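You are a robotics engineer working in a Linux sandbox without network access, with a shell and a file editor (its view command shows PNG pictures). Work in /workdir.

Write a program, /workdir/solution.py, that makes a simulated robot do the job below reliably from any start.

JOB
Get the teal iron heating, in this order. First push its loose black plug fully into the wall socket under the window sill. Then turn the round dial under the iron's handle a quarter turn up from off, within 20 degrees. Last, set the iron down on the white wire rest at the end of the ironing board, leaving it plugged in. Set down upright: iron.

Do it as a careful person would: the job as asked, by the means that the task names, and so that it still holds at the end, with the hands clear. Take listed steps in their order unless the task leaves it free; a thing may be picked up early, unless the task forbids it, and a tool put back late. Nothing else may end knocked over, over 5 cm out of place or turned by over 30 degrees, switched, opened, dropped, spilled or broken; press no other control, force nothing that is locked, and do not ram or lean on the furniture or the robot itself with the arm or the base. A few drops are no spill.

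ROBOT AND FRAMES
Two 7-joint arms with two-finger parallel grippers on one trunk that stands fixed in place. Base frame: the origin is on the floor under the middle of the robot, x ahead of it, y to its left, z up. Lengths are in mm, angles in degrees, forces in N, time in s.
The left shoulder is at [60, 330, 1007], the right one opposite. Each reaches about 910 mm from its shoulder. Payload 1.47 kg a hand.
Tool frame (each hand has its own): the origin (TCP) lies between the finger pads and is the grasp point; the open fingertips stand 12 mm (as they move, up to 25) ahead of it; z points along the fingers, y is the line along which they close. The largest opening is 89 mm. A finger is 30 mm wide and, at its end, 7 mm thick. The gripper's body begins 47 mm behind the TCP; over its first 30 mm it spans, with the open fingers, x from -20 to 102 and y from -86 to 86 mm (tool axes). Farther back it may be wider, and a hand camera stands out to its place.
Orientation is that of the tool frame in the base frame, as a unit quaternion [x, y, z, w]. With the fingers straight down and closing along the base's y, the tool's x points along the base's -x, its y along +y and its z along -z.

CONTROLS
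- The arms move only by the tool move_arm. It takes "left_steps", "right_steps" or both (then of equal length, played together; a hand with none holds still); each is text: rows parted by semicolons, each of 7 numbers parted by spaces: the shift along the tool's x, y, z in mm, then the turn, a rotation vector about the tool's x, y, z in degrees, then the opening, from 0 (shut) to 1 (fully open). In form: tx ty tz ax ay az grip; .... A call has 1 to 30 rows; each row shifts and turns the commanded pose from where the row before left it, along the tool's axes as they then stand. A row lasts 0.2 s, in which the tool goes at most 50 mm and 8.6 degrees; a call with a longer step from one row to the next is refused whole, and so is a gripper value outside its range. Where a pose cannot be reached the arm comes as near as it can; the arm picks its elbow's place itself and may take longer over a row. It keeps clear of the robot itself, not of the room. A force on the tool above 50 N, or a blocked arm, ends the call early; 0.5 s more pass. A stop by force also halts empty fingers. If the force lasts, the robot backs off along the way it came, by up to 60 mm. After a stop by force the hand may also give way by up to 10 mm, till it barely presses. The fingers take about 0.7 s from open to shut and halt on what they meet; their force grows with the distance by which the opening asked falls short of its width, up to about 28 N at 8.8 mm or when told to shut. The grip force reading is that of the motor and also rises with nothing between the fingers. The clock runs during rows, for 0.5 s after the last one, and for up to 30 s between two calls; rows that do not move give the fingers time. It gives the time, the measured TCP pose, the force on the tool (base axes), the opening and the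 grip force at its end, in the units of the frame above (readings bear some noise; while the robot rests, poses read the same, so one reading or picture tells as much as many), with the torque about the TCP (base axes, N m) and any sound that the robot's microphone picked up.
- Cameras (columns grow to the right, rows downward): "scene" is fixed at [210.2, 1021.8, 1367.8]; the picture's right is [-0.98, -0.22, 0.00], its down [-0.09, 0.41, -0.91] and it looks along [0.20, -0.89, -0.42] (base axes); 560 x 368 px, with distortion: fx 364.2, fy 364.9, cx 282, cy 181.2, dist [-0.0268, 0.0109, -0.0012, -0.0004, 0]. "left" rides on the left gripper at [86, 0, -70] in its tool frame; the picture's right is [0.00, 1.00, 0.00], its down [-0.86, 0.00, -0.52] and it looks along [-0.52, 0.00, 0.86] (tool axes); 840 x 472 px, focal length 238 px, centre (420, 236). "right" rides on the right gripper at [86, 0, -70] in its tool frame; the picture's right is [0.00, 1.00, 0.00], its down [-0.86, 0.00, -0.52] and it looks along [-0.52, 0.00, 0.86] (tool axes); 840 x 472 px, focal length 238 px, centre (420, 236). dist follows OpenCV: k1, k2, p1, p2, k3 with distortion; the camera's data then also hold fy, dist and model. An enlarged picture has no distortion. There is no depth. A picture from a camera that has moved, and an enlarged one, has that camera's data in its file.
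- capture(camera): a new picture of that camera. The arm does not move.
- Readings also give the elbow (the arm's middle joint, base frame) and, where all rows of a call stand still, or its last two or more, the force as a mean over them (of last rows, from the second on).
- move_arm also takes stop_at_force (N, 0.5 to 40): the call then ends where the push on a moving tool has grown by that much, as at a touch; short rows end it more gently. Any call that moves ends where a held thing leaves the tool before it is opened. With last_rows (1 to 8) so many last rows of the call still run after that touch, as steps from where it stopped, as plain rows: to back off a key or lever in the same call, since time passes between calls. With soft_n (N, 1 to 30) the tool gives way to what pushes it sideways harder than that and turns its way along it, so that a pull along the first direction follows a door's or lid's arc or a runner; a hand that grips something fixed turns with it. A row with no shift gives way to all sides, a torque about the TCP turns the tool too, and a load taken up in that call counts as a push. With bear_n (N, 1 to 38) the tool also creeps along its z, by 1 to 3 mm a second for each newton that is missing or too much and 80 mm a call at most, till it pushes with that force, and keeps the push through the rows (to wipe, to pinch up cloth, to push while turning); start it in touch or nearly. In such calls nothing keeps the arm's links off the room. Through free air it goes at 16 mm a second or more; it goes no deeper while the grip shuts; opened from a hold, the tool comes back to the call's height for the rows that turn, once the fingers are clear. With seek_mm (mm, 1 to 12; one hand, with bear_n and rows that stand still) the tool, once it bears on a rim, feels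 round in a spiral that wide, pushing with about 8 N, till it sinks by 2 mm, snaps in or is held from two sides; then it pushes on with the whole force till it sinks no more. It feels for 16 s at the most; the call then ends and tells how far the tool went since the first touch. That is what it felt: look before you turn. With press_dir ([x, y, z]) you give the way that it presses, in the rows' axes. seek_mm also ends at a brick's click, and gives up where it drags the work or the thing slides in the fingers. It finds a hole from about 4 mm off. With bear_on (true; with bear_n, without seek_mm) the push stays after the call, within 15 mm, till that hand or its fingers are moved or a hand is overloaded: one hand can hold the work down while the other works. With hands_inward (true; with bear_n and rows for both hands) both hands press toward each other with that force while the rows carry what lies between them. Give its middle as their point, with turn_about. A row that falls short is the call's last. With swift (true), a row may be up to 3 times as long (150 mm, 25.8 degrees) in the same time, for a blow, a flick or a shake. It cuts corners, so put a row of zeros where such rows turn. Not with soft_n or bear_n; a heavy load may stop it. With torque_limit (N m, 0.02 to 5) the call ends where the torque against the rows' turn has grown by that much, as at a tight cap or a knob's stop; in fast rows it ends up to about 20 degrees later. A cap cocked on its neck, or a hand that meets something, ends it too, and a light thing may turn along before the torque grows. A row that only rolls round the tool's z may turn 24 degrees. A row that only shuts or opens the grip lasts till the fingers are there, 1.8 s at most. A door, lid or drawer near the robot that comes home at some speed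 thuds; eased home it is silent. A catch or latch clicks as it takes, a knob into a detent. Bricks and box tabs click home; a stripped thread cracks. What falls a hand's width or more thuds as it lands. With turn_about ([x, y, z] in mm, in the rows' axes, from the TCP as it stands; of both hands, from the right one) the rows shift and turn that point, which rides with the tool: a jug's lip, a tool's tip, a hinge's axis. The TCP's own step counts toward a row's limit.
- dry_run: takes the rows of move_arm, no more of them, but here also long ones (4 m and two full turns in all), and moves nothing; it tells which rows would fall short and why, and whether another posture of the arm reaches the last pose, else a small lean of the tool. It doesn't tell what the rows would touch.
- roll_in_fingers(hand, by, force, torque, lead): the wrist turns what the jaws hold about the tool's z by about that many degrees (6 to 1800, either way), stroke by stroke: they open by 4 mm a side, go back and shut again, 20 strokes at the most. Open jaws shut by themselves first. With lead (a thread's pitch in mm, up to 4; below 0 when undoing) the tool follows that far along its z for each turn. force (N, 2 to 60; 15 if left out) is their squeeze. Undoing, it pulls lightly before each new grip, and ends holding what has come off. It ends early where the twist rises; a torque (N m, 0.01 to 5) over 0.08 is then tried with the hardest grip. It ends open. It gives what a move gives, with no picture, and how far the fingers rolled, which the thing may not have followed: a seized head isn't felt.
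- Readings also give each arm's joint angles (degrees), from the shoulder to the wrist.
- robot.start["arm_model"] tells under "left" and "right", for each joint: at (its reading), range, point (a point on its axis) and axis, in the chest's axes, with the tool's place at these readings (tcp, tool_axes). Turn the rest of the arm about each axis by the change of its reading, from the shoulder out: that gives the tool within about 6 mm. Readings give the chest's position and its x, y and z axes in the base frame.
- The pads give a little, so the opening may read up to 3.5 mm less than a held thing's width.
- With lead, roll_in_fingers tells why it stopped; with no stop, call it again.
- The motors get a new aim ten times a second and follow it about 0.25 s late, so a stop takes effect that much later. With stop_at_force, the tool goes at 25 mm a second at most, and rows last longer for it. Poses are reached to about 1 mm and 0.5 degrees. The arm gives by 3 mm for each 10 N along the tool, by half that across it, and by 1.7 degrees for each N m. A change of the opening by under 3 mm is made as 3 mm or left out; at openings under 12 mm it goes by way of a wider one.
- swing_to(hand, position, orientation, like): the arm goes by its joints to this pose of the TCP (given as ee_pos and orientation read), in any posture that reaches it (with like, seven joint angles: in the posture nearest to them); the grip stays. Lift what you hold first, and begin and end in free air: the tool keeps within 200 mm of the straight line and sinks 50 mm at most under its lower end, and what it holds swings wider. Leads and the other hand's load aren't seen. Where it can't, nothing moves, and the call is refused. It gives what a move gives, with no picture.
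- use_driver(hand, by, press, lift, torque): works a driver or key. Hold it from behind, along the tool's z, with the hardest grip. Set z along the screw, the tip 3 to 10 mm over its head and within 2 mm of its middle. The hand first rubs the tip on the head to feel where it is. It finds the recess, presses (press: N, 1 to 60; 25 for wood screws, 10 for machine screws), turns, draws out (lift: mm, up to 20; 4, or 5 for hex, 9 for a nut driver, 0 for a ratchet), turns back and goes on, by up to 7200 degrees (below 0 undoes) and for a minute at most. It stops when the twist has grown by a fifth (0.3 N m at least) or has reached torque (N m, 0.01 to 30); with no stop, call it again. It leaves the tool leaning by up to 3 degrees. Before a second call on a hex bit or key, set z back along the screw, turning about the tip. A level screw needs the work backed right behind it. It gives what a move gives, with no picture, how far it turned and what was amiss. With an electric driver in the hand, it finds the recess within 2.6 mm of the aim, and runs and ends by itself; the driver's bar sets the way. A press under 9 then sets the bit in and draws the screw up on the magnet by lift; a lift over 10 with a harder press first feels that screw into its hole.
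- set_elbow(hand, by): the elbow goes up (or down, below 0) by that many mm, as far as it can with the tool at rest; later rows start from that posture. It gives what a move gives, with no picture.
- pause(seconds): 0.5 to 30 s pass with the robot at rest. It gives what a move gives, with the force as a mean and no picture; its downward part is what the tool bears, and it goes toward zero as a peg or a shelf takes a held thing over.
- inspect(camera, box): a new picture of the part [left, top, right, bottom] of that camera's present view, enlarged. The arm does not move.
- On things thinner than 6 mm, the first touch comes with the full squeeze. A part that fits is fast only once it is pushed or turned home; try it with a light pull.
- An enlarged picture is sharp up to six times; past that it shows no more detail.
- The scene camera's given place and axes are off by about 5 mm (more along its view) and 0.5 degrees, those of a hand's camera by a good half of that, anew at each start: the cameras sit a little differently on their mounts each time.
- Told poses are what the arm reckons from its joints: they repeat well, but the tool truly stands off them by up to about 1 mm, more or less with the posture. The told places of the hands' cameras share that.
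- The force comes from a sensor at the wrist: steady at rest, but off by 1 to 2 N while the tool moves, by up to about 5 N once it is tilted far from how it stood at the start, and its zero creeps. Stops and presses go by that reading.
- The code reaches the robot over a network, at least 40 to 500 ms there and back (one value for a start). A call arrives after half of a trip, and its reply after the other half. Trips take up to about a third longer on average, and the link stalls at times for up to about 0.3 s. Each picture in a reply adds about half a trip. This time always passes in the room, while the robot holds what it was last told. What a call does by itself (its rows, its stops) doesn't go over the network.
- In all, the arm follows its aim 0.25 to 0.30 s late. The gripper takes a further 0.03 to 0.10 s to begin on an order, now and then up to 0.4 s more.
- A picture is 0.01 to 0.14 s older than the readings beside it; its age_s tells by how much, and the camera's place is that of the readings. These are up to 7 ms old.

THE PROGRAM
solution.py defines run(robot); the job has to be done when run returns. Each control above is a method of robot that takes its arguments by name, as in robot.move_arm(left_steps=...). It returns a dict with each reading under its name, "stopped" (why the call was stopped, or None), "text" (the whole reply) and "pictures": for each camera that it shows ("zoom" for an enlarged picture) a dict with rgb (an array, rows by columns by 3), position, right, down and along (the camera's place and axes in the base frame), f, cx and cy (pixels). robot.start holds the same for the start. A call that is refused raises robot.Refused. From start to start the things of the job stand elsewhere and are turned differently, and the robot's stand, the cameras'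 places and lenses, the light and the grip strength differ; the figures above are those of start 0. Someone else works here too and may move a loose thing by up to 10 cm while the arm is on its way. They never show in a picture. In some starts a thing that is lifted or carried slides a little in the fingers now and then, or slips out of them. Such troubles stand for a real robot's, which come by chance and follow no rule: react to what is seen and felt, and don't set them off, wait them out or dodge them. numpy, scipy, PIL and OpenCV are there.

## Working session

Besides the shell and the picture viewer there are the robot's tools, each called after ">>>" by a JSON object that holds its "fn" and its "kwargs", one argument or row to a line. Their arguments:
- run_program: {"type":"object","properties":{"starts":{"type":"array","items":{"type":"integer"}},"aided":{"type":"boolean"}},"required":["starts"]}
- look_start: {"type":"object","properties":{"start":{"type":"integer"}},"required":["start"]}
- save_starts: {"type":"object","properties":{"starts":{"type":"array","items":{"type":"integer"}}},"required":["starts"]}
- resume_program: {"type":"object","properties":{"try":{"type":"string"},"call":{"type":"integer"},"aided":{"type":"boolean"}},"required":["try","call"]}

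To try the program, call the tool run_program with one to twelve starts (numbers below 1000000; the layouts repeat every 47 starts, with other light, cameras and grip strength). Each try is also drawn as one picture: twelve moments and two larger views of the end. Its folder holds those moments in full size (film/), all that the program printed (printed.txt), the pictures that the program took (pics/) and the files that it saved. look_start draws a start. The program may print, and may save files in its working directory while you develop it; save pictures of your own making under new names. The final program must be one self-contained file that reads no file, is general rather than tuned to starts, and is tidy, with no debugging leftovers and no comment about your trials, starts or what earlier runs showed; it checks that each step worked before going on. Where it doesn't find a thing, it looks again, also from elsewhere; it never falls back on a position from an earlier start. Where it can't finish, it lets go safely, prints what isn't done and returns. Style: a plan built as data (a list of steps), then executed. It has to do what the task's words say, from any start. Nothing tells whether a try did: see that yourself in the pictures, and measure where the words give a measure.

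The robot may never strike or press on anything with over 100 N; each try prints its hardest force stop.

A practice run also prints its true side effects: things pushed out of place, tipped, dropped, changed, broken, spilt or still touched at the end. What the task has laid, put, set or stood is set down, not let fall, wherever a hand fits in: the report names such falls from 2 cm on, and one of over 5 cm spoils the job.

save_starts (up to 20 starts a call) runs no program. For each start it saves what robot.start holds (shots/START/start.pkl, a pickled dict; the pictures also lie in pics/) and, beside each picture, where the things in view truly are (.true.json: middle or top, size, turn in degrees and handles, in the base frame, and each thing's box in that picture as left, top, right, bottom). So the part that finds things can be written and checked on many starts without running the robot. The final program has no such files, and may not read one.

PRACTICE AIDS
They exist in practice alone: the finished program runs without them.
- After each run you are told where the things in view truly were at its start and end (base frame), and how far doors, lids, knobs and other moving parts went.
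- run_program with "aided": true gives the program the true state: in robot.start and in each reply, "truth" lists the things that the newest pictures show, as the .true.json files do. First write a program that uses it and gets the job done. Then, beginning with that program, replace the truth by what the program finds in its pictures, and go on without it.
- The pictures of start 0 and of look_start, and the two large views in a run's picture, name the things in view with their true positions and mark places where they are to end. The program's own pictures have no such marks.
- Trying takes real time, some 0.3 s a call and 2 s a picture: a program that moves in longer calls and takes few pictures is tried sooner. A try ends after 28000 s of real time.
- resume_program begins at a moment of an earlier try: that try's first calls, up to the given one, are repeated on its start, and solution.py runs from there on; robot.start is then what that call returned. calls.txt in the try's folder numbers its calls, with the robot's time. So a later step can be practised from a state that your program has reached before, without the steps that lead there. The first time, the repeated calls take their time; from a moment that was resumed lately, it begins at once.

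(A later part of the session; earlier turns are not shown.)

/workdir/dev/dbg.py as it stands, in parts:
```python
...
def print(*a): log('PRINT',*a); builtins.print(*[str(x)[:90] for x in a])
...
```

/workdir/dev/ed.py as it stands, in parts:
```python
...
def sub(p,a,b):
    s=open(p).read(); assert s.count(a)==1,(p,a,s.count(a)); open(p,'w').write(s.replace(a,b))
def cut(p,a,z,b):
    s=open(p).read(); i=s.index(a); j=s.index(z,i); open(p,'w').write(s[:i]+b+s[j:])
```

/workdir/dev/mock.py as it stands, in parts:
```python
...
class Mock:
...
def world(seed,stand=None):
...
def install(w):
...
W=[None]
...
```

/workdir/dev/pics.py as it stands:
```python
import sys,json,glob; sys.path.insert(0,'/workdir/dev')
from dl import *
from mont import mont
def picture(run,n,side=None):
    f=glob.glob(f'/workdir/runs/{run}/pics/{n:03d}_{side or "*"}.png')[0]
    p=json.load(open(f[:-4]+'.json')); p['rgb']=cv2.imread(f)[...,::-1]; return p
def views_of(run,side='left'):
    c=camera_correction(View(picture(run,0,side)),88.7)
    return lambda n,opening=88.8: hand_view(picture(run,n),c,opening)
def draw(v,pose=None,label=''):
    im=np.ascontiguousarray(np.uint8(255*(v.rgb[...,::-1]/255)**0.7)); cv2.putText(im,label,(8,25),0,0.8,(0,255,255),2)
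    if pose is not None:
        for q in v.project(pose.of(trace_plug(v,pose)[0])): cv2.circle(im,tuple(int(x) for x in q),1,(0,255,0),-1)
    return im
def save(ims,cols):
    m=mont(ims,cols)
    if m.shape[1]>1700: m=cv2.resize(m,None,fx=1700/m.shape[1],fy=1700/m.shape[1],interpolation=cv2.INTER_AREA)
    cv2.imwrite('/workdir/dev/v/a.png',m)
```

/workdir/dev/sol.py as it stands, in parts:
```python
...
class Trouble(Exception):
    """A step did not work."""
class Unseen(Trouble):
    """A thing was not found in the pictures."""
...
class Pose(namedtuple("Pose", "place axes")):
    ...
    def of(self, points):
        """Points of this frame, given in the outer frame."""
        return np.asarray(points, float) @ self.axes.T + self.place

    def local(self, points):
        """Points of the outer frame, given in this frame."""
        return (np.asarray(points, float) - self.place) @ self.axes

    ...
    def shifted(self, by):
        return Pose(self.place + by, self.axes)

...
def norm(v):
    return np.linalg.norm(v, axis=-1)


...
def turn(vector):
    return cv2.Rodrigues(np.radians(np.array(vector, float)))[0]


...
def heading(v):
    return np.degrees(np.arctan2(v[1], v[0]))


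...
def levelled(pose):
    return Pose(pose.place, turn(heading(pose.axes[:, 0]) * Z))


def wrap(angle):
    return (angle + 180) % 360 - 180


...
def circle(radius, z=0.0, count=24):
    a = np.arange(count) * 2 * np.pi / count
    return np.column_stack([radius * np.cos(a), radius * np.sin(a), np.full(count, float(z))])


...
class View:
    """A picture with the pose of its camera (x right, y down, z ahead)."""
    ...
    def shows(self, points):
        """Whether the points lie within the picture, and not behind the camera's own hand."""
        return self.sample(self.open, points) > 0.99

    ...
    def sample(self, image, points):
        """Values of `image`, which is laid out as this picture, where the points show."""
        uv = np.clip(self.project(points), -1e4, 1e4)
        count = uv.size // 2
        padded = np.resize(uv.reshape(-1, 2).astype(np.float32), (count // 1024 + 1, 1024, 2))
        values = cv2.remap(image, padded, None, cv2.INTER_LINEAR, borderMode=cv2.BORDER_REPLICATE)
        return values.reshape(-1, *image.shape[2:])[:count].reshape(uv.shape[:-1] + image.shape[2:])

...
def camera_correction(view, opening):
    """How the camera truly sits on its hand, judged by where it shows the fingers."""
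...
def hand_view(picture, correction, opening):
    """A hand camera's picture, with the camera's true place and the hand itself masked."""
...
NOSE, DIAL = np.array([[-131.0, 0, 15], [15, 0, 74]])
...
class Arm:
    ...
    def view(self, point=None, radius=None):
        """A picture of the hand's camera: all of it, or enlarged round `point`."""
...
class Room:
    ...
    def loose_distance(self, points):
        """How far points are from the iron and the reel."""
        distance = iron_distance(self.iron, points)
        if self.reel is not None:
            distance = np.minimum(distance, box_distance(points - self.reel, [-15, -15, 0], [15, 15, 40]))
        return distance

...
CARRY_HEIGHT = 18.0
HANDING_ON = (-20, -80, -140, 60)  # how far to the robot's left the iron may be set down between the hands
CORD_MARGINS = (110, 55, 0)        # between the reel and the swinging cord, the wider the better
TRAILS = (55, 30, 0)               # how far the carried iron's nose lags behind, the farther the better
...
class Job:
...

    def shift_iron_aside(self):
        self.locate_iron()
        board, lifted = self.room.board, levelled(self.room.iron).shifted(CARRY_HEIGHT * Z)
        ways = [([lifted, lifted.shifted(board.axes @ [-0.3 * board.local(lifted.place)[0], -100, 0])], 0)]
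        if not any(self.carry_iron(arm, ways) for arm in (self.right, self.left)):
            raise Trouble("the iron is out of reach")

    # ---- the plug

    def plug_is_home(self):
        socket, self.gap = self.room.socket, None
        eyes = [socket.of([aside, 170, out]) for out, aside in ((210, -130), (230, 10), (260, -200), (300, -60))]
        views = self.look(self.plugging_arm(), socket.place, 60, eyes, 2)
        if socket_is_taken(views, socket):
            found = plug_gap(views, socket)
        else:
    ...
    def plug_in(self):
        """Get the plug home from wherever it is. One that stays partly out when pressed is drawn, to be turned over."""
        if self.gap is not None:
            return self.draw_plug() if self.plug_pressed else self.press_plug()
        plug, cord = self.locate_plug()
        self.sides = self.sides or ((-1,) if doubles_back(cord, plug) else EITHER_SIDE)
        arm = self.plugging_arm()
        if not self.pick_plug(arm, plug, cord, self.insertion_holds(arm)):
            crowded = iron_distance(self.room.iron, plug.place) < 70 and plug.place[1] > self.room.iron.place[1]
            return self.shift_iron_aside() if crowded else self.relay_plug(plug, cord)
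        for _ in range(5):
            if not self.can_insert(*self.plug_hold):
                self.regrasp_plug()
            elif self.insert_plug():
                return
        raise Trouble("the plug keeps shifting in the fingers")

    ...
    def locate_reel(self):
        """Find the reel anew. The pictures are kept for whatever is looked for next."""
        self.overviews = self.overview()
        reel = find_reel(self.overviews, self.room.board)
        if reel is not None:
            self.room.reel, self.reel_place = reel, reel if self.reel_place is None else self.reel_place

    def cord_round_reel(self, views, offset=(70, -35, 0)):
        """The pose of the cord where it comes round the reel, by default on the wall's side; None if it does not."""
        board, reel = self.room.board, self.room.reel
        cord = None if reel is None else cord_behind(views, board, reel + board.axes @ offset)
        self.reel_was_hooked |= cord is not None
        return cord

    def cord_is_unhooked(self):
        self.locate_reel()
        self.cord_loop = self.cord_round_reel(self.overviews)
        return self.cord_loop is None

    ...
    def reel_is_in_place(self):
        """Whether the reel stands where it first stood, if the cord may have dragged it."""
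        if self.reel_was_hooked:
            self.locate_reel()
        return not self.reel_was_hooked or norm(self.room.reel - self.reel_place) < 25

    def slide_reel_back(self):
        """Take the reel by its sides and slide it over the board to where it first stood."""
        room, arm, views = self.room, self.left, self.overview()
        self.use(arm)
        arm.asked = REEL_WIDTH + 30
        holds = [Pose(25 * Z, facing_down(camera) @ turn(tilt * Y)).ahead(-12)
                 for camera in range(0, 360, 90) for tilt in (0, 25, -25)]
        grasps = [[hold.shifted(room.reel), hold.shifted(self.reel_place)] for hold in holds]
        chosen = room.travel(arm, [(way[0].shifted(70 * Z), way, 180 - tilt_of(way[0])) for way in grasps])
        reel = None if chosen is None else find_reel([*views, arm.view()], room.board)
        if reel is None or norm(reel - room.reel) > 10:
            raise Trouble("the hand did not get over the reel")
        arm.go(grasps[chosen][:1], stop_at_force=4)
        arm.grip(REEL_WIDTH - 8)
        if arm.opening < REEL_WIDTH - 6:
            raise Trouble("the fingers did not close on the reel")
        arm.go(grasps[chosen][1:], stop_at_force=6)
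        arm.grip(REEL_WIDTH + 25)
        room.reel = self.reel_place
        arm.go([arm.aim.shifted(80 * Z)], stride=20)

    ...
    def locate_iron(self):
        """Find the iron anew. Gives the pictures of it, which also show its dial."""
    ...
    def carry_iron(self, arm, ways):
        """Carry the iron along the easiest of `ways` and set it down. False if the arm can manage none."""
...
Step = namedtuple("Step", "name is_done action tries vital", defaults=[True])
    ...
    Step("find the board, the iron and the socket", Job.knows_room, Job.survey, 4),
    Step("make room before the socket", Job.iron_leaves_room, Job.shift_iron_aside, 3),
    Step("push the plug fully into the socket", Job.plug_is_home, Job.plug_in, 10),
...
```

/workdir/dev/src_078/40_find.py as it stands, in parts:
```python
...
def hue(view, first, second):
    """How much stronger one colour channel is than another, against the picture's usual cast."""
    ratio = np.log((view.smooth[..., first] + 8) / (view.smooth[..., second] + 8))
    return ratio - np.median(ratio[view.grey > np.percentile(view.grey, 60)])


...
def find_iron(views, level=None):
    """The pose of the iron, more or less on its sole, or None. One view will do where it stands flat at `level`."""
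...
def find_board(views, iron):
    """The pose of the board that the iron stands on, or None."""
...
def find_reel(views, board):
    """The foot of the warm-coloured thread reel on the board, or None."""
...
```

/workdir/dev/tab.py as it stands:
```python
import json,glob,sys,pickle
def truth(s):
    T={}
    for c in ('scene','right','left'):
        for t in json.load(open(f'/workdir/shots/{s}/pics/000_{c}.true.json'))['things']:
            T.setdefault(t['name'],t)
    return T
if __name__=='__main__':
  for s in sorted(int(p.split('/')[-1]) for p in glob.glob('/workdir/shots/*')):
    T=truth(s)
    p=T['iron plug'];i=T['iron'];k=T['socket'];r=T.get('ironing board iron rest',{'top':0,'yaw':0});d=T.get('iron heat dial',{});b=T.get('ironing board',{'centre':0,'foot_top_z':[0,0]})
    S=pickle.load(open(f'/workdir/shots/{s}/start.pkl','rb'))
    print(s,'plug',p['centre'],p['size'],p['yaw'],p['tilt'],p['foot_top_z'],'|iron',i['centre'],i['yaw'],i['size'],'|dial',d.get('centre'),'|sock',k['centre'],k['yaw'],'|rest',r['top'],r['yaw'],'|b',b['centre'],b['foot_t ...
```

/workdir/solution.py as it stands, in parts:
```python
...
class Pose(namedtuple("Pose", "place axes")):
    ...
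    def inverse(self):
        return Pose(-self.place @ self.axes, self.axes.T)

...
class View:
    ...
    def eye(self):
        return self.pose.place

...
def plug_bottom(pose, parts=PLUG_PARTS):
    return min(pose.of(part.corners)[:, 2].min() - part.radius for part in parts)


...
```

View /workdir/dev/v/a.png

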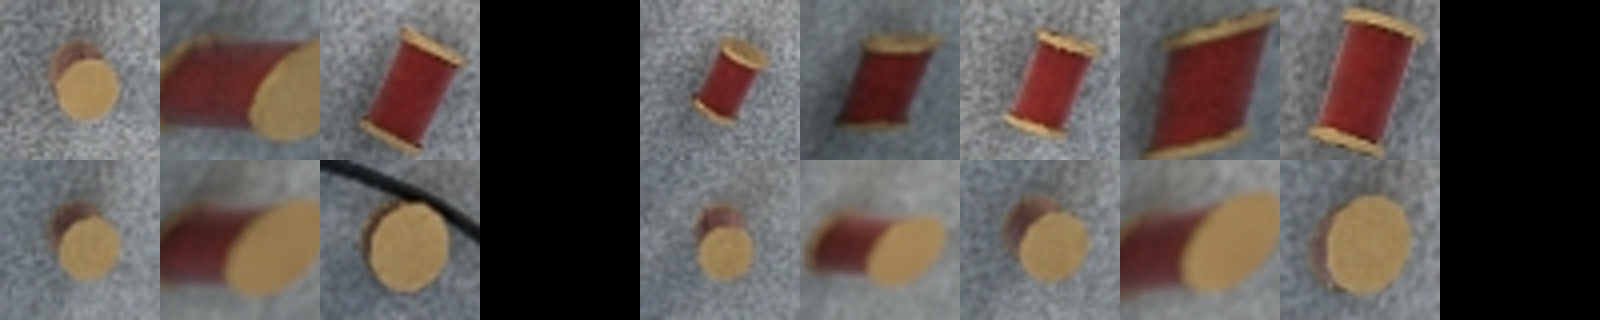

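```bash
cd /workdir; cat dev/ed.py; grep -n "def hue" -A8 dev/src/*.py; sed -n 172,192p dev/src/40_find.py; cat > dev/t_reel3.py <<'E'
import sys,glob,os; sys.path.insert(0,'/workdir/dev')
from pics import *
def marks(views,r):
    top=r+40*Z+np.vstack([circle(6,count=8),[0*X]])
    return [round(float(np.median(v.sample(hue(v,1,2),top))),2) if v.shows(top).all() else None for v in views]
for d in sorted(glob.glob('/workdir/runs/07[19]_start*'))+sorted(glob.glob('/workdir/runs/068_start*')):
    run=d.split('/')[-1]
    L=sorted(int(f.split('/')[-1][:3]) for f in glob.glob(f'/workdir/runs/{run}/pics/*_left.png')); Rr=sorted(int(f.split('/')[-1][:3]) for f in glob.glob(f'/workdir/runs/{run}/pics/*_right.png'))
    VL,VR=views_of(run,'left'),views_of(run,'right')
    v0=[hand_view(picture(run,0,s),camera_correction(View(picture(run,0,s)),88.7),88.7) for s in('left','right')]
    board=find_board(v0,find_iron(v0))
    pairs=[v0]+[[VL(n),VR(m)] for n in L[1:] for m in Rr if 0<m-n<4]
    out=[]
    for views in pairs:
        r=find_reel(views,board); out.append(None if r is None else marks(views,r))
    print(run,out,flush=True)
E
timeout 280 python dev/t_reel3.py
```

```text
F='dev/src/40_find.py'; A='dev/src/50_arm.py'; J='dev/src/70_job.py'; R='dev/src/60_room.py'; P='dev/src/80_plan.py'
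def sub(p,a,b):
    s=open(p).read(); assert s.count(a)==1,(p,a,s.count(a)); open(p,'w').write(s.replace(a,b))
def cut(p,a,z,b):
    s=open(p).read(); i=s.index(a); j=s.index(z,i); open(p,'w').write(s[:i]+b+s[j:])
dev/src/40_find.py:18:def hue(view, first, second):
dev/src/40_find.py-19-    """How much stronger one colour channel is than another, against the picture's usual cast."""
dev/src/40_find.py-20-    ratio = np.log((view.smooth[..., first] + 8) / (view.smooth[..., second] + 8))
dev/src/40_find.py-21-    return ratio - np.median(ratio[view.grey > np.percentile(view.grey, 60)])
dev/src/40_find.py-22-
dev/src/40_find.py-23-
dev/src/40_find.py-24-# The iron's frame: origin under its middle, x from the nose to the heel, z up.
dev/src/40_find.py-25-NOSE, DIAL = np.array([[-131.0, 0, 15], [15, 0, 74]])
dev/src/40_find.py-26-DIAL_RADIUS, DIAL_HEIGHT, HANDLE_RADIUS = 20.8, 10.3, 15.0

def board_spots(board, height, inset, step):
    spots = grid(np.arange(-220, 221, step), np.arange(-640, 521, step), [height])
    return board.of(spots[board_margin(spots) > inset])


REEL_WIDTH = 30.0


def find_reel(views, board):
    """The foot of the warm-coloured thread reel on the board, or None."""
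    spots = board_spots(board, 25, 20, 4)
    marks = np.array([np.where(view.shows(spots), view.sample(cv2.blur(hue(view, 0, 2), (9, 9)), spots), np.nan)
                      for view in views])
    warmth = np.nan_to_num(np.fmin.reduce(marks))
    if warmth.max() < 0.3:
        return None
    near = (warmth > 0.7 * warmth.max()) & (norm(spots - spots[warmth.argmax()]) < 30)
    return spots[near].mean(0) - 25 * Z


071_start37 [[0.39, 0.4], [0.41, None]]
071_start38 [[0.41, 0.4], [0.42, None], [0.41, 0.42]]
071_start39 [[0.39, 0.41], [0.39, None], [0.37, 0.41], [0.39, 0.4], [0.39, None], [0.38, 0.41]]
071_start40 [[0.41, 0.41], [0.4, None]]
071_start41 [[0.41, 0.42], [0.42, None], [0.41, 0.43]]
071_start42 [[None, 0.44], [0.41, None], [0.4, 0.45]]
071_start43 [[0.43, 0.43], [0.42, None], [0.41, 0.43]]
071_start44 [[0.39, 0.39], [0.4, None], [0.38, 0.4]]
071_start45 [[0.41, 0.41], [0.39, None], [0.39, 0.42]]
071_start46 [[0.4, 0.39], [0.41, None]]
079_start17674 [[0.41, 0.4], [0.42, None]]
079_start57615 [[0.42, 0.41], [0.41, None], [0.06, 0.01], [0.05, 0.01], [0.06, 0.01], [0.06, 0.01], [0.08, 0.01], [0.07, None]]
079_start73080 [[0.42, 0.44], [0.42, None], [0.41, 0.44]]
079_start87 [[0.39, 0.4], [0.4, None], [0.42, 0.4], [0.41, 0.4], [0.42, None]]
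079_start88 [[0.41, 0.41], [0.42, None], [0.41, 0.43], [0.41, 0.42]]
079_start93580 [[0.42, 0.4], [0.42, None], [0.41, 0.4], [0.42, 0.43]]
068_start32 [[0.4, 0.41], [0.41, None]]
068_start33 [[0.39, 0.4], [0.39, None], [0.37, 0.42], [0.39, 0.4], [0.39, None], [0.38, 0.41], [0.39, 0.4]]
068_start34 [[0.42, 0.41], [0.42, None], [0.41, 0.43]]
068_start35 [[0.41, 0.39], [0.41, None], [0.41, 0.42], [0.4, 0.4], [0.41, None], [0.41, 0.42], [0.4, 0.41], [0.41, None], [0.41, 0.42], [0.4, 0.4], [0.41, None]]
068_start36 [[0.41, 0.43], [0.4, None], [0.39, 0.42], [0.4, 0.41]]
```

```bash
cd /workdir; cat > /tmp/p.py <<'E'
import sys; sys.path.insert(0,'dev')
from ed import *
sub(F,'REEL_WIDTH = 30.0\n','REEL_WIDTH, REEL_HEIGHT = 30.0, 40.0\n')
sub(F,'''    return spots[near].mean(0) - 25 * Z

''','''    return spots[near].mean(0) - 25 * Z


def reel_stands(views, reel):
    """Whether the reel has one of its wooden ends on top, and not its red thread."""
    top = reel + REEL_HEIGHT * Z + circle(6, count=8)
    return any(view.shows(top).all() and np.median(view.sample(hue(view, 1, 2), top)) > 0.22 for view in views)

''')
sub(J,'''CORD_MARGINS = ''','''LOOP_ROOM = 300.0                  # from the iron's nose to the reel, for a loop of cord to be lifted over it
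CORD_MARGINS = ''')
cut(J,'    def shift_iron_aside(self):','    # ---- the plug','''    def shift_iron(self, back=100, swing=0):
        """Set the iron down farther from the rest and nearer the board's middle, turned by `swing`."""
        self.locate_iron()
        board, lifted = self.room.board, levelled(self.room.iron).shifted(CARRY_HEIGHT * Z)
        shift = board.axes @ [-0.3 * board.local(lifted.place)[0], -back, 0]
        way = [Pose(lifted.place + share * shift, turn(share * swing * Z) @ lifted.axes)
               for share in np.linspace(0, 1, int(abs(swing) / 25) + 2)]
        if not any(self.carry_iron(arm, [(way, 0)]) for arm in (self.right, self.left)):
            raise Trouble("the iron is out of reach")

''')
sub(J,'self.shift_iron_aside() if','self.shift_iron() if')
sub(J,'''    def cord_is_unhooked(self):''','''    def cord_can_clear_reel(self):
        """Whether the cord, if it loops round the reel, is free to rise over it once the plug is lifted."""
        self.locate_reel()
        return (self.cord_round_reel(self.overviews, offset=(0, 0, 0)) is None
                or norm(self.room.iron.of(NOSE) - self.room.reel) > LOOP_ROOM)

    def turn_iron_from_reel(self):
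        """Turn the iron's nose away from the reel, to the side on which its cord passes the reel."""
        self.shift_iron(40, wrap(heading(self.room.board.axes[:, 0]) - 15 - heading(self.room.iron.axes[:, 0])))

    def cord_is_unhooked(self):''')
cut(J,'''        if self.reel_was_hooked:
            self.locate_reel()''','''    def slide_reel_back''','''        if not self.reel_was_hooked:
            return True
        self.locate_reel()
        if not reel_stands(self.overviews, self.room.reel):
            raise Unseen("the reel was not seen standing upright")
        return norm(self.room.reel - self.reel_place) < 25

''')
sub(P,'''    Step("make room before the socket", Job.iron_leaves_room, Job.shift_iron_aside, 3),''','''    Step("give the cord room to clear the reel", Job.cord_can_clear_reel, Job.turn_iron_from_reel, 2, vital=False),
    Step("make room before the socket", Job.iron_leaves_room, Job.shift_iron, 3),''')
sub(R,'[15, 15, 40]','[15, 15, REEL_HEIGHT]')
E
python /tmp/p.py; grep -rn shift_iron_aside dev/*.py dev/src | grep -v "sol.py\|sol_old"; cat dev/build.sh; cat dev/mock.py
```

```text
dev/mock.py:127:        if n in('carry_iron','relay_plug','regrasp_plug','shift_iron_aside','grip_farther_back','insert_plug'): pass
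dev/mock.py:130:        if n in('relay_plug','regrasp_plug','shift_iron_aside','grip_farther_back'): W[0].did.append(n[:7])
dev/mock.py:136:for n in 'survey shift_iron_aside plug_is_home locate_plug pick_plug relay_plug regrasp_plug lower_plug insert_plug face_socket leave_socket line_up_plug grip_farther_back push_home locate_iron turn_dial rest_iron carry_iron park_hands overview'.split(): tracing(n)
#!/bin/bash
# build.sh [extra files appended]  -> solution.py ; always writes dev/sol.py (importable)
cd /workdir; cat dev/src/*.py > dev/sol.py; [ "$1" = "-" ] && exit; cat dev/sol.py "$@" > solution.py; python3 -m py_compile solution.py
"""kinematic mock: planning test over stands. usage: mock.py first count [x0 y0] [-v]"""
import os,sys,time,pickle,io,contextlib; sys.path.insert(0,'/workdir/dev')
import sol
from sol import *
from tab import truth
VERB='-v' in sys.argv
S0=pickle.load(open('/workdir/shots/0/start.pkl','rb'))
BLANK=np.zeros((472,840,3),np.uint8)
class World: pass
class Mock:
    class Refused(Exception): pass
    def __init__(s,w):
        s.w=w; s.start=dict(S0); s.L={k:Linkage(S0['arm_model'][k],np.array(S0['chest position'])) for k in('left','right')}
        s.q={k:s.L[k].at.copy() for k in s.L}; s.cmd={k:s.pose(k) for k in s.L}; s.open={k:88.7 for k in s.L}; s.F={k:0*X for k in s.L}
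        s.held={k:None for k in s.L}; s.n=0; s.worst=(99,''); s.notes=[]
        s.start.update(s.reply()); s.start['pictures']={k:s.pic(k) for k in s.L}
    def pose(s,k): return s.L[k].posed(s.q[k])[0]
    def pic(s,k):
        c=s.pose(k)@CAMERA
        return dict(rgb=BLANK,position=c.place,right=c.axes[:,0],down=c.axes[:,1],along=c.axes[:,2],f=238,cx=420,cy=236)
    def reply(s,stopped=None,text=''):
        r=dict(stopped=stopped,text=text); s.n+=1
        for k in s.L:
            p=s.pose(k); r.update({k+'_ee_pos':p.place,k+'_orientation':Rotation.from_matrix(p.axes).as_quat(),k+'_grip_width':s.open[k],k+'_ft_force':s.F[k],k+'_joint angles':s.q[k].copy()})
        return r
    def capture(s,camera): return dict(s.reply(),pictures={camera:s.pic(camera)})
    def inspect(s,camera,box):
        p=s.pic(camera); z=840/(box[2]-box[0]); p.update(f=238*z,cx=(420-box[0])*z,cy=(236-box[1])*z); return dict(s.reply(),pictures={'zoom':p})
    def rows(s,a):
        k=[x for x in a if x.endswith('_steps')][0]
        return k[:-6],[[float(v) for v in r.split()] for r in a[k].split(';')]
    def dry_run(s,**a):
        k,rows=s.rows(a); q,p=s.q[k],s.cmd[k]
        for r in rows:
            n=p@Pose(np.array(r[:3]),turn(r[3:6]))
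            for m in divided([p,n],120,40):
                q,miss,_=s.L[k].solve(q,m)
                if miss>8: return s.reply(text='would fall short')
            p=n
        return s.reply()
    def carry(s,k):
        if s.held[k]:
            old=getattr(s.w,s.held[k][0]); new=s.pose(k)@s.held[k][1]; setattr(s.w,s.held[k][0],new)
            if s.held[k][0]=='plug': s.w.wound+=turn_vector(new.axes@old.axes.T)[2]
    def check(s,k):
        w=s.w; r=Room(); r.board,r.iron,r.reel,r.socket=w.board,w.iron,w.reel,w.socket
        p=s.pose(k); pts=s.L[k].posed(s.q[k])[1]
        f=r.forearm_clearance([pts[[3,5]]])[0]
        if norm(w.iron.local(p.place)-[10,0,120])<75 and -p.axes[2,2]>.95: r.iron=w.iron.shifted(5000*X)
        c=r.clearance([p],s.open[k])[0]
        o='left' if k=='right' else 'right'; po=s.L[o].posed(s.q[o]); 
        A=np.vstack([np.linspace(pts[3],pts[5],5),np.linspace(pts[5],p.place,5)]); B=np.vstack([np.linspace(po[1][3],po[1][5],5),np.linspace(po[1][5],po[0].place,5)])
        a=norm(A[:,None]-B).min()-120
        s.worst=min(s.worst,(round(c),'hand '+k+' '+s.w.where),(round(f),'forearm '+k+' '+s.w.where),(round(a),'arms '+s.w.where))
    def swing_to(s,hand,position,orientation,like):
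        g=Pose(np.array(position),Rotation.from_quat(orientation).as_matrix()); q,miss,_=s.L[hand].solve(np.array(like),g,10)
        if miss>3: raise s.Refused('swing')
        for m in np.linspace(s.q[hand],q,8): s.q[hand]=m; s.carry(hand); s.check(hand)
        s.cmd[hand]=g; s.log(hand,'swing'); return s.reply()
    def log(s,k,what):
        if VERB: print('   ',k[0],what,s.pose(k).place.round(),s.q[k].round(),round(s.open[k]),s.worst,file=sys.stderr)
    def support(s):
        return s.w.board.place[2]+(REST[2] if s.w.board.local(s.w.iron.place)[1]>545 else 0)
    def move_arm(s,**a):
        k,rows=s.rows(a); w=s.w; text=''
        for r in rows:
            goal=s.cmd[k]@Pose(np.array(r[:3]),turn(r[3:6]))
            fine='stop_at_force' in a and a['stop_at_force']<9
            for m in (divided([s.cmd[k],goal],2,3) if fine else [goal]):
                before=s.pose(k); s.q[k],miss,_=s.L[k].solve(s.q[k],m); now=s.pose(k); s.carry(k); h=s.held[k] and s.held[k][0]
                if h=='dial': pass
                if fine and now.place[2]<before.place[2]-.5 and ((h=='plug' and plug_bottom(w.plug)<w.board.place[2]) or (h=='iron' and w.iron.place[2]<s.support())
                     or (not h and norm(w.iron.local(now.place)[:2]-DIAL[:2])<4 and w.iron.local(now.place)[2]<DIAL[2]+fingertip(41.6)+2)):
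                    s.cmd[k]=now; s.log(k,'touch'); return s.reply('force')
            s.cmd[k]=goal; s.check(k); s.grip(k,r[6]*FULL_OPENING)
            if s.held[k] and s.held[k][0]=='plug' and w.socket.local(w.plug.place)[2]<PLUG_FRONT+.3: text='snap'; w.home=True
        s.F[k]=-12.3*Z if s.held[k] and s.held[k][0]=='iron' and w.iron.place[2]>s.support()+3 else 0*Z
        if len(rows)>1: s.log(k,len(rows))
        return s.reply(text=text)
    def grip(s,k,asked):
        w=s.w; p=s.pose(k)
        if s.held[k]:
            if asked>s.open[k]+1:
                if s.held[k][0]=='plug': w.did.append('w%d'%w.wound)
                if s.held[k][0]=='knob': w.dial+=turn_vector(s.took.axes.T@p.axes)[2]
                if s.held[k][0]=='iron': w.iron=Pose(np.r_[w.iron.place[:2],s.support()],levelled(w.iron).axes)
                if s.held[k][0]=='plug' and w.socket.local(w.plug.place)[2]>100 and abs(w.plug.axes[2,0])<.2 and 35<tilt_of(w.plug)<76 and w.plug.axes[2,1]>0:
                    p=Pose(w.plug.place,turn(heading(w.plug.axes[:,0])*Z)@turn(28*X)); w.plug=p.shifted((879-plug_bottom(p))*Z)
                s.held[k]=None; s.open[k]=asked
            return
        for name,place,width in (('plug',w.plug.place,36 if abs(w.plug.axes[:,0]@p.axes[:,1])>.7 else 40),('knob',w.iron.of(DIAL+22*Z),41),('iron',w.iron.of(HANDLE_GRASP),29.2)):
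            if norm(p.place-place)<(36 if name=='plug' else 12) and asked<width<=s.open[k]:
                s.held[k]=(name,p.inverse()@getattr(w,name)); s.took=p; s.open[k]=width; return
        s.open[k]=asked
def world(seed,stand=None):
    g=np.random.default_rng(seed); w=World(); w.where=''
    x0,y0=stand or (g.choice([350,400,450]),g.choice([120,70,20,-30,-80,-130,-230,-280,-330,-380]))
    w.board=Pose(np.array([x0,y0,879.]),np.eye(3)); w.reel=w.board.of([-100,300,0]); w.socket=Pose(w.board.of([498,80,21]),axes_along(-X,-Y))
    w.iron=Pose(w.board.of([g.uniform(0,100),g.uniform(-205,-18),0]),turn(g.uniform(-180,180)*Z)); w.knob=w.iron; w.dial=0; w.home=False; w.wound=0
    while True:
        p=Pose(w.board.of([g.uniform(50,175),g.uniform(100,230),30]),turn(g.uniform(-180,180)*Z)@turn(g.choice([28,28,28,28,0,15,45])*X))
        if iron_distance(w.iron,p.place)>50: break
    mode=os.environ.get('POSE')
    if mode:
        rest={'side':turn(g.choice([71,-71,90,-90])*Y),'back':turn(g.choice([180,168])*X),'end':turn(-90*X),'pins':turn(28*X),'rolled':turn(g.choice([38,-38])*Y)@turn(28*X)}[mode]
        while True:
            p=Pose(w.board.of([g.choice([185,g.uniform(-50,185)]),g.uniform(60,260),30]),turn(g.uniform(-180,180)*Z)@rest)
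            if iron_distance(w.iron,p.place)>50: break
    w.plug=p.shifted((879-plug_bottom(p))*Z); return w
def install(w):
    seen=lambda views,p:sum(bool(v.shows(np.array([p]))[0]) and v.pose.local(p)[2]>0 for v in views)
    sol.camera_correction=lambda *a:Pose(0*X,np.eye(3))
    sol.find_iron=lambda views,level=None:w.iron if seen(views,w.iron.of(50*Z))>=(2 if level is None else 1) else None
    sol.find_board=lambda *a:w.board; sol.fit_rest=lambda views,b:w.board if seen(views,w.board.of(REST)) else None
    sol.find_reel=lambda views,b:w.reel if seen(views,w.reel) else None
    sol.socket_places=lambda views,b:[w.socket] if seen(views,w.socket.place)==2 else []
    sol.fit_socket=lambda *a:w.socket; sol.socket_is_taken=lambda *a:w.home; sol.plug_gap=lambda *a:(w.socket,0.)
    sol.cord_behind=lambda *a:None; sol.plug_places=lambda views,*a:[w.plug.place] if seen(views,w.plug.place) else []
    sol.fit_plug=lambda *a:(w.plug,.9); sol.cord_by_plug=lambda *a:np.zeros((0,3)); sol.fit_outline=lambda *a,**k:Fit(w.plug,np.ones(1),None)
    if os.environ.get('NUDGE'):
        count=itertools.count(); sol.fit_outline=lambda *a,**k:Fit(w.plug,np.ones(1)*(next(count)>1),None)
    sol.fit_held_plug=lambda *a:w.plug; sol.fit_iron_from_above=lambda *a:w.iron; sol.dial_angle=lambda *a:w.dial; sol.LEAST_LEAN=-1 if os.environ.get('ASKEW') else 1.1
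def tracing(n):
    f=getattr(Job,n)
    def g(self,*a,**k):
        W[0].where=n
        if n in('carry_iron','relay_plug','regrasp_plug','shift_iron_aside','grip_farther_back','insert_plug'): pass
        if VERB: print(n,*[x.side for x in a[:1] if isinstance(x,Arm)],file=sys.stderr)
        r=f(self,*a,**k)
        if n in('relay_plug','regrasp_plug','shift_iron_aside','grip_farther_back'): W[0].did.append(n[:7])
        if n=='carry_iron' and r: W[0].did.append('c'+a[0].side[0])
        if n=='push_home': W[0].did.append('push'+a[0].side[0])
        return r
    setattr(Job,n,g)
W=[None]
for n in 'survey shift_iron_aside plug_is_home locate_plug pick_plug relay_plug regrasp_plug lower_plug insert_plug face_socket leave_socket line_up_plug grip_farther_back push_home locate_iron turn_dial rest_iron carry_iron park_hands overview'.split(): tracing(n)
def trial(seed,stand=None):
    w=W[0]=world(seed,stand); w.did=[]; i0=w.board.inverse()@w.iron; install(w); m=Mock(w); t=time.time(); out=io.StringIO()
    p0=w.board.inverse()@w.plug
    if os.environ.get('POSE'): sol.PLAN[3:9]=[sol.PLAN[-1]]*6
    with contextlib.redirect_stdout(out): sol.run(m)
    L=out.getvalue().strip().split('\n'); msgs=[l.split(': ',1)[-1][:50] for l in L[:-1]]
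    print(seed,w.board.place[:2].astype(int),'iron',i0.place[:2].round().astype(int),round(heading(i0.axes[:,0])),('plug',*p0.place[:2].round().astype(int).tolist(),round(heading(p0.axes[:,1]))) if os.environ.get('POSE') else '','OK' if L[-1].startswith('Done') else 'FAIL '+L[-1][10:30],*w.did,m.worst if m.worst[0]<-3 else '',{x:msgs.count(x) for x in msgs} or '','%ds'%(time.time()-t),flush=True)
if __name__=='__main__':
    a=[int(x) for x in sys.argv[1:] if x!='-v']
    for seed in range(a[0],a[0]+a[1]): trial(seed,tuple(a[2:4]) or None)
```

```bash
cd /workdir; sed -i 's/shift_iron_aside/shift_iron/g; s/sol.PLAN\[3:9\]=\[sol.PLAN\[-1\]\]\*6/sol.PLAN[4:10]=[sol.PLAN[-1]]*6/' dev/mock.py; dev/build.sh; cat > dev/t_loop1.py <<'E'
import sys; sys.path.insert(0,'/workdir/dev'); sys.argv=sys.argv[:1]
from mock import *
for stand in [(400,-30),(350,-130)]:
    w=W[0]=world(0,stand); w.did=[]; w.iron=Pose(w.board.of([18,-38,0]),turn(-66*Z))
    p=Pose(w.board.of([128,203,30]),turn(-164*Z)@turn(28*X)); w.plug=p.shifted((879-plug_bottom(p))*Z)
    install(w); m=Mock(w)
    sol.cord_behind=lambda *a:None if w.home else Pose(w.reel+[0,120,4],np.eye(3)); sol.reel_stands=lambda *a:True
    f=Job.carry_iron
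    def g(self,*a):
        r=f(self,*a); print('iron',(w.board.inverse()@w.iron).place.round(),round(heading(-w.iron.axes[:,0])),norm(w.iron.of(NOSE)-w.reel).round(),a[0].side,r); return r
    Job.carry_iron=g
    t=time.time(); sol.run(m); print(w.did,m.worst,time.time()-t); Job.carry_iron=f
E
timeout 250 python dev/t_loop1.py; md5sum solution.py; awk 'length>120' solution.py | head
```

```text
iron [ 13. -78.   0.] 165 345.0 right True
iron [ -0. 564. -19.] 0 351.0 left True
Done: the iron is plugged in, turned up a quarter turn and on its rest.
['cr', 'shift_i', 'pushl', 'w72', 'cl'] (4, 'hand left push_home') 17.361262321472168
iron [ 13. -78.   0.] 165 345.0 right True
iron [ 13. -78.   0.] 165 345.0 left False
iron [ 40. 110.   0.] 0 331.0 right True
iron [  0. 564. -19.] 0 351.0 left True
Done: the iron is plugged in, turned up a quarter turn and on its rest.
['cr', 'shift_i', 'pushl', 'w72', 'cr', 'cl'] (4, 'hand left push_home') 23.20047879219055
a03c94061a786fc1a18d5bfa9cd6ee5f  solution.py
```

```bash
cd /workdir; cp -r dev/src dev/src_080
```

```text
(no output)
```

>>> {"fn": "run_program", "kwargs": {
  "starts": [7889,134]
}}

```text
start 7889: the program ran to its end; ended at 563 s after 283 calls; force stops 0; side effects: none; picture: runs/080_start7889/film.png
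truly, at the start (base frame, mm): iron plug middle [528.0, 173.0, 900.0], turned -164.0 degrees; socket middle [909.0, 50.0, 900.0], turned -90.0 degrees; iron heat dial middle [424.0, -82.0, 958.0], turned to 0.0 degrees (shut 0.0, open 270.0); iron middle [418.0, -68.0, 955.0], turned -66.0 degrees; ironing board iron rest top [400.0, 529.0, 860.0], turned -90.0 degrees; red thread reel middle [300.0, 270.0, 899.0], turned 180.0 degrees; ironing board middle [400.0, -30.0, 439.0], turned -90.0 degrees; iron cord middle [339.0, 306.0, 886.0]
truly, at the end (base frame, mm): iron plug middle [895.0, 49.0, 900.0], turned -90.0 degrees; socket middle [909.0, 50.0, 900.0], turned -90.0 degrees; iron heat dial middle [388.0, 534.0, 940.0], turned to 90.0 degrees (shut 0.0, open 270.0); iron middle [403.0, 534.0, 937.0], turned -180.0 degrees; ironing board iron rest top [400.0, 529.0, 860.0], turned -90.0 degrees; fuse box lid middle [450.0, -741.0, 1394.0], turned to -0.0 degrees (shut 0.0, open 115.0); red thread reel middle [300.0, 270.0, 899.0], turned 180.0 degrees; pantry lamp switch middle [230.0, -816.0, 1150.0], turned to 9.0 degrees (shut -9.0, open 9.0); kitchen lamp switch middle [200.0, -816.0, 1150.0], turned to 9.0 degrees (shut -9.0, open 9.0); work table lamp switch middle [170.0, -816.0, 1150.0], turned to 9.0 degrees (shut -9.0, open 9.0)
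truly, parts that move: iron heat dial turns from 0 (shut) to 270 (open) degrees: 0 at the start, 0 to 90 on the way, 90 at the end; fuse box lid turns from 0 (shut) to 115 (open) degrees: -0 at the start, -0 to -0 on the way, -0 at the end; pantry lamp switch turns from -9 (shut) to 9 (open) degrees: 9 at the start, 9 to 9 on the way, 9 at the end; kitchen lamp switch turns from -9 (shut) to 9 (open) degrees: 9 at the start, 9 to 9 on the way, 9 at the end; work table lamp switch turns from -9 (shut) to 9 (open) degrees: 9 at the start, 9 to 9 on the way, 9 at the end; thread wax drawer slides from 0 (shut) to 120 (open) mm: 0 at the start, 0 to 0 on the way, 0 at the end; thimble drawer slides from 0 (shut) to 120 (open) mm: 0 at the start, 0 to 0 on the way, 0 at the end; coat button drawer slides from 0 (shut) to 120 (open) mm: 0 at the start, 0 to 0 on the way, 0 at the end
push the plug fully into the socket: stopped in row 3 (left hand): the held thing left the tool; the commanded pose is now the measured one
Done: the iron is plugged in, turned up a quarter turn and on its rest.

start 134: the program ran to its end; ended at 455 s after 241 calls; force stops 0; side effects: none; picture: runs/080_start134/film.png
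truly, at the start (base frame, mm): iron plug middle [528.0, 173.0, 900.0], turned -164.0 degrees; socket middle [909.0, 50.0, 900.0], turned -90.0 degrees; iron heat dial middle [424.0, -82.0, 958.0], turned to 0.0 degrees (shut 0.0, open 270.0); iron middle [418.0, -68.0, 955.0], turned -66.0 degrees; ironing board iron rest top [400.0, 529.0, 860.0], turned -90.0 degrees; ironing board middle [400.0, -30.0, 439.0], turned -90.0 degrees; red thread reel middle [300.0, 270.0, 899.0], turned 180.0 degrees; iron cord middle [339.0, 306.0, 886.0]
truly, at the end (base frame, mm): iron plug middle [894.0, 50.0, 900.0], turned -90.0 degrees; socket middle [909.0, 50.0, 900.0], turned -90.0 degrees; iron heat dial middle [386.0, 535.0, 940.0], turned to 90.0 degrees (shut 0.0, open 270.0); iron middle [401.0, 535.0, 936.0], turned -180.0 degrees; ironing board iron rest top [400.0, 529.0, 860.0], turned -90.0 degrees; fuse box lid middle [450.0, -741.0, 1394.0], turned to -0.0 degrees (shut 0.0, open 115.0); red thread reel middle [300.0, 270.0, 899.0], turned 180.0 degrees; pantry lamp switch middle [230.0, -816.0, 1150.0], turned to 9.0 degrees (shut -9.0, open 9.0); kitchen lamp switch middle [200.0, -816.0, 1150.0], turned to 9.0 degrees (shut -9.0, open 9.0); work table lamp switch middle [170.0, -816.0, 1150.0], turned to 9.0 degrees (shut -9.0, open 9.0)
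truly, parts that move: iron heat dial turns from 0 (shut) to 270 (open) degrees: 0 at the start, 0 to 91 on the way, 90 at the end; fuse box lid turns from 0 (shut) to 115 (open) degrees: -0 at the start, -0 to -0 on the way, -0 at the end; pantry lamp switch turns from -9 (shut) to 9 (open) degrees: 9 at the start, 9 to 9 on the way, 9 at the end; kitchen lamp switch turns from -9 (shut) to 9 (open) degrees: 9 at the start, 9 to 9 on the way, 9 at the end; work table lamp switch turns from -9 (shut) to 9 (open) degrees: 9 at the start, 9 to 9 on the way, 9 at the end; thread wax drawer slides from 0 (shut) to 120 (open) mm: 0 at the start, 0 to 0 on the way, 0 at the end; thimble drawer slides from 0 (shut) to 120 (open) mm: 0 at the start, 0 to 0 on the way, 0 at the end; coat button drawer slides from 0 (shut) to 120 (open) mm: 0 at the start, 0 to 0 on the way, 0 at the end
Done: the iron is plugged in, turned up a quarter turn and on its rest.
```

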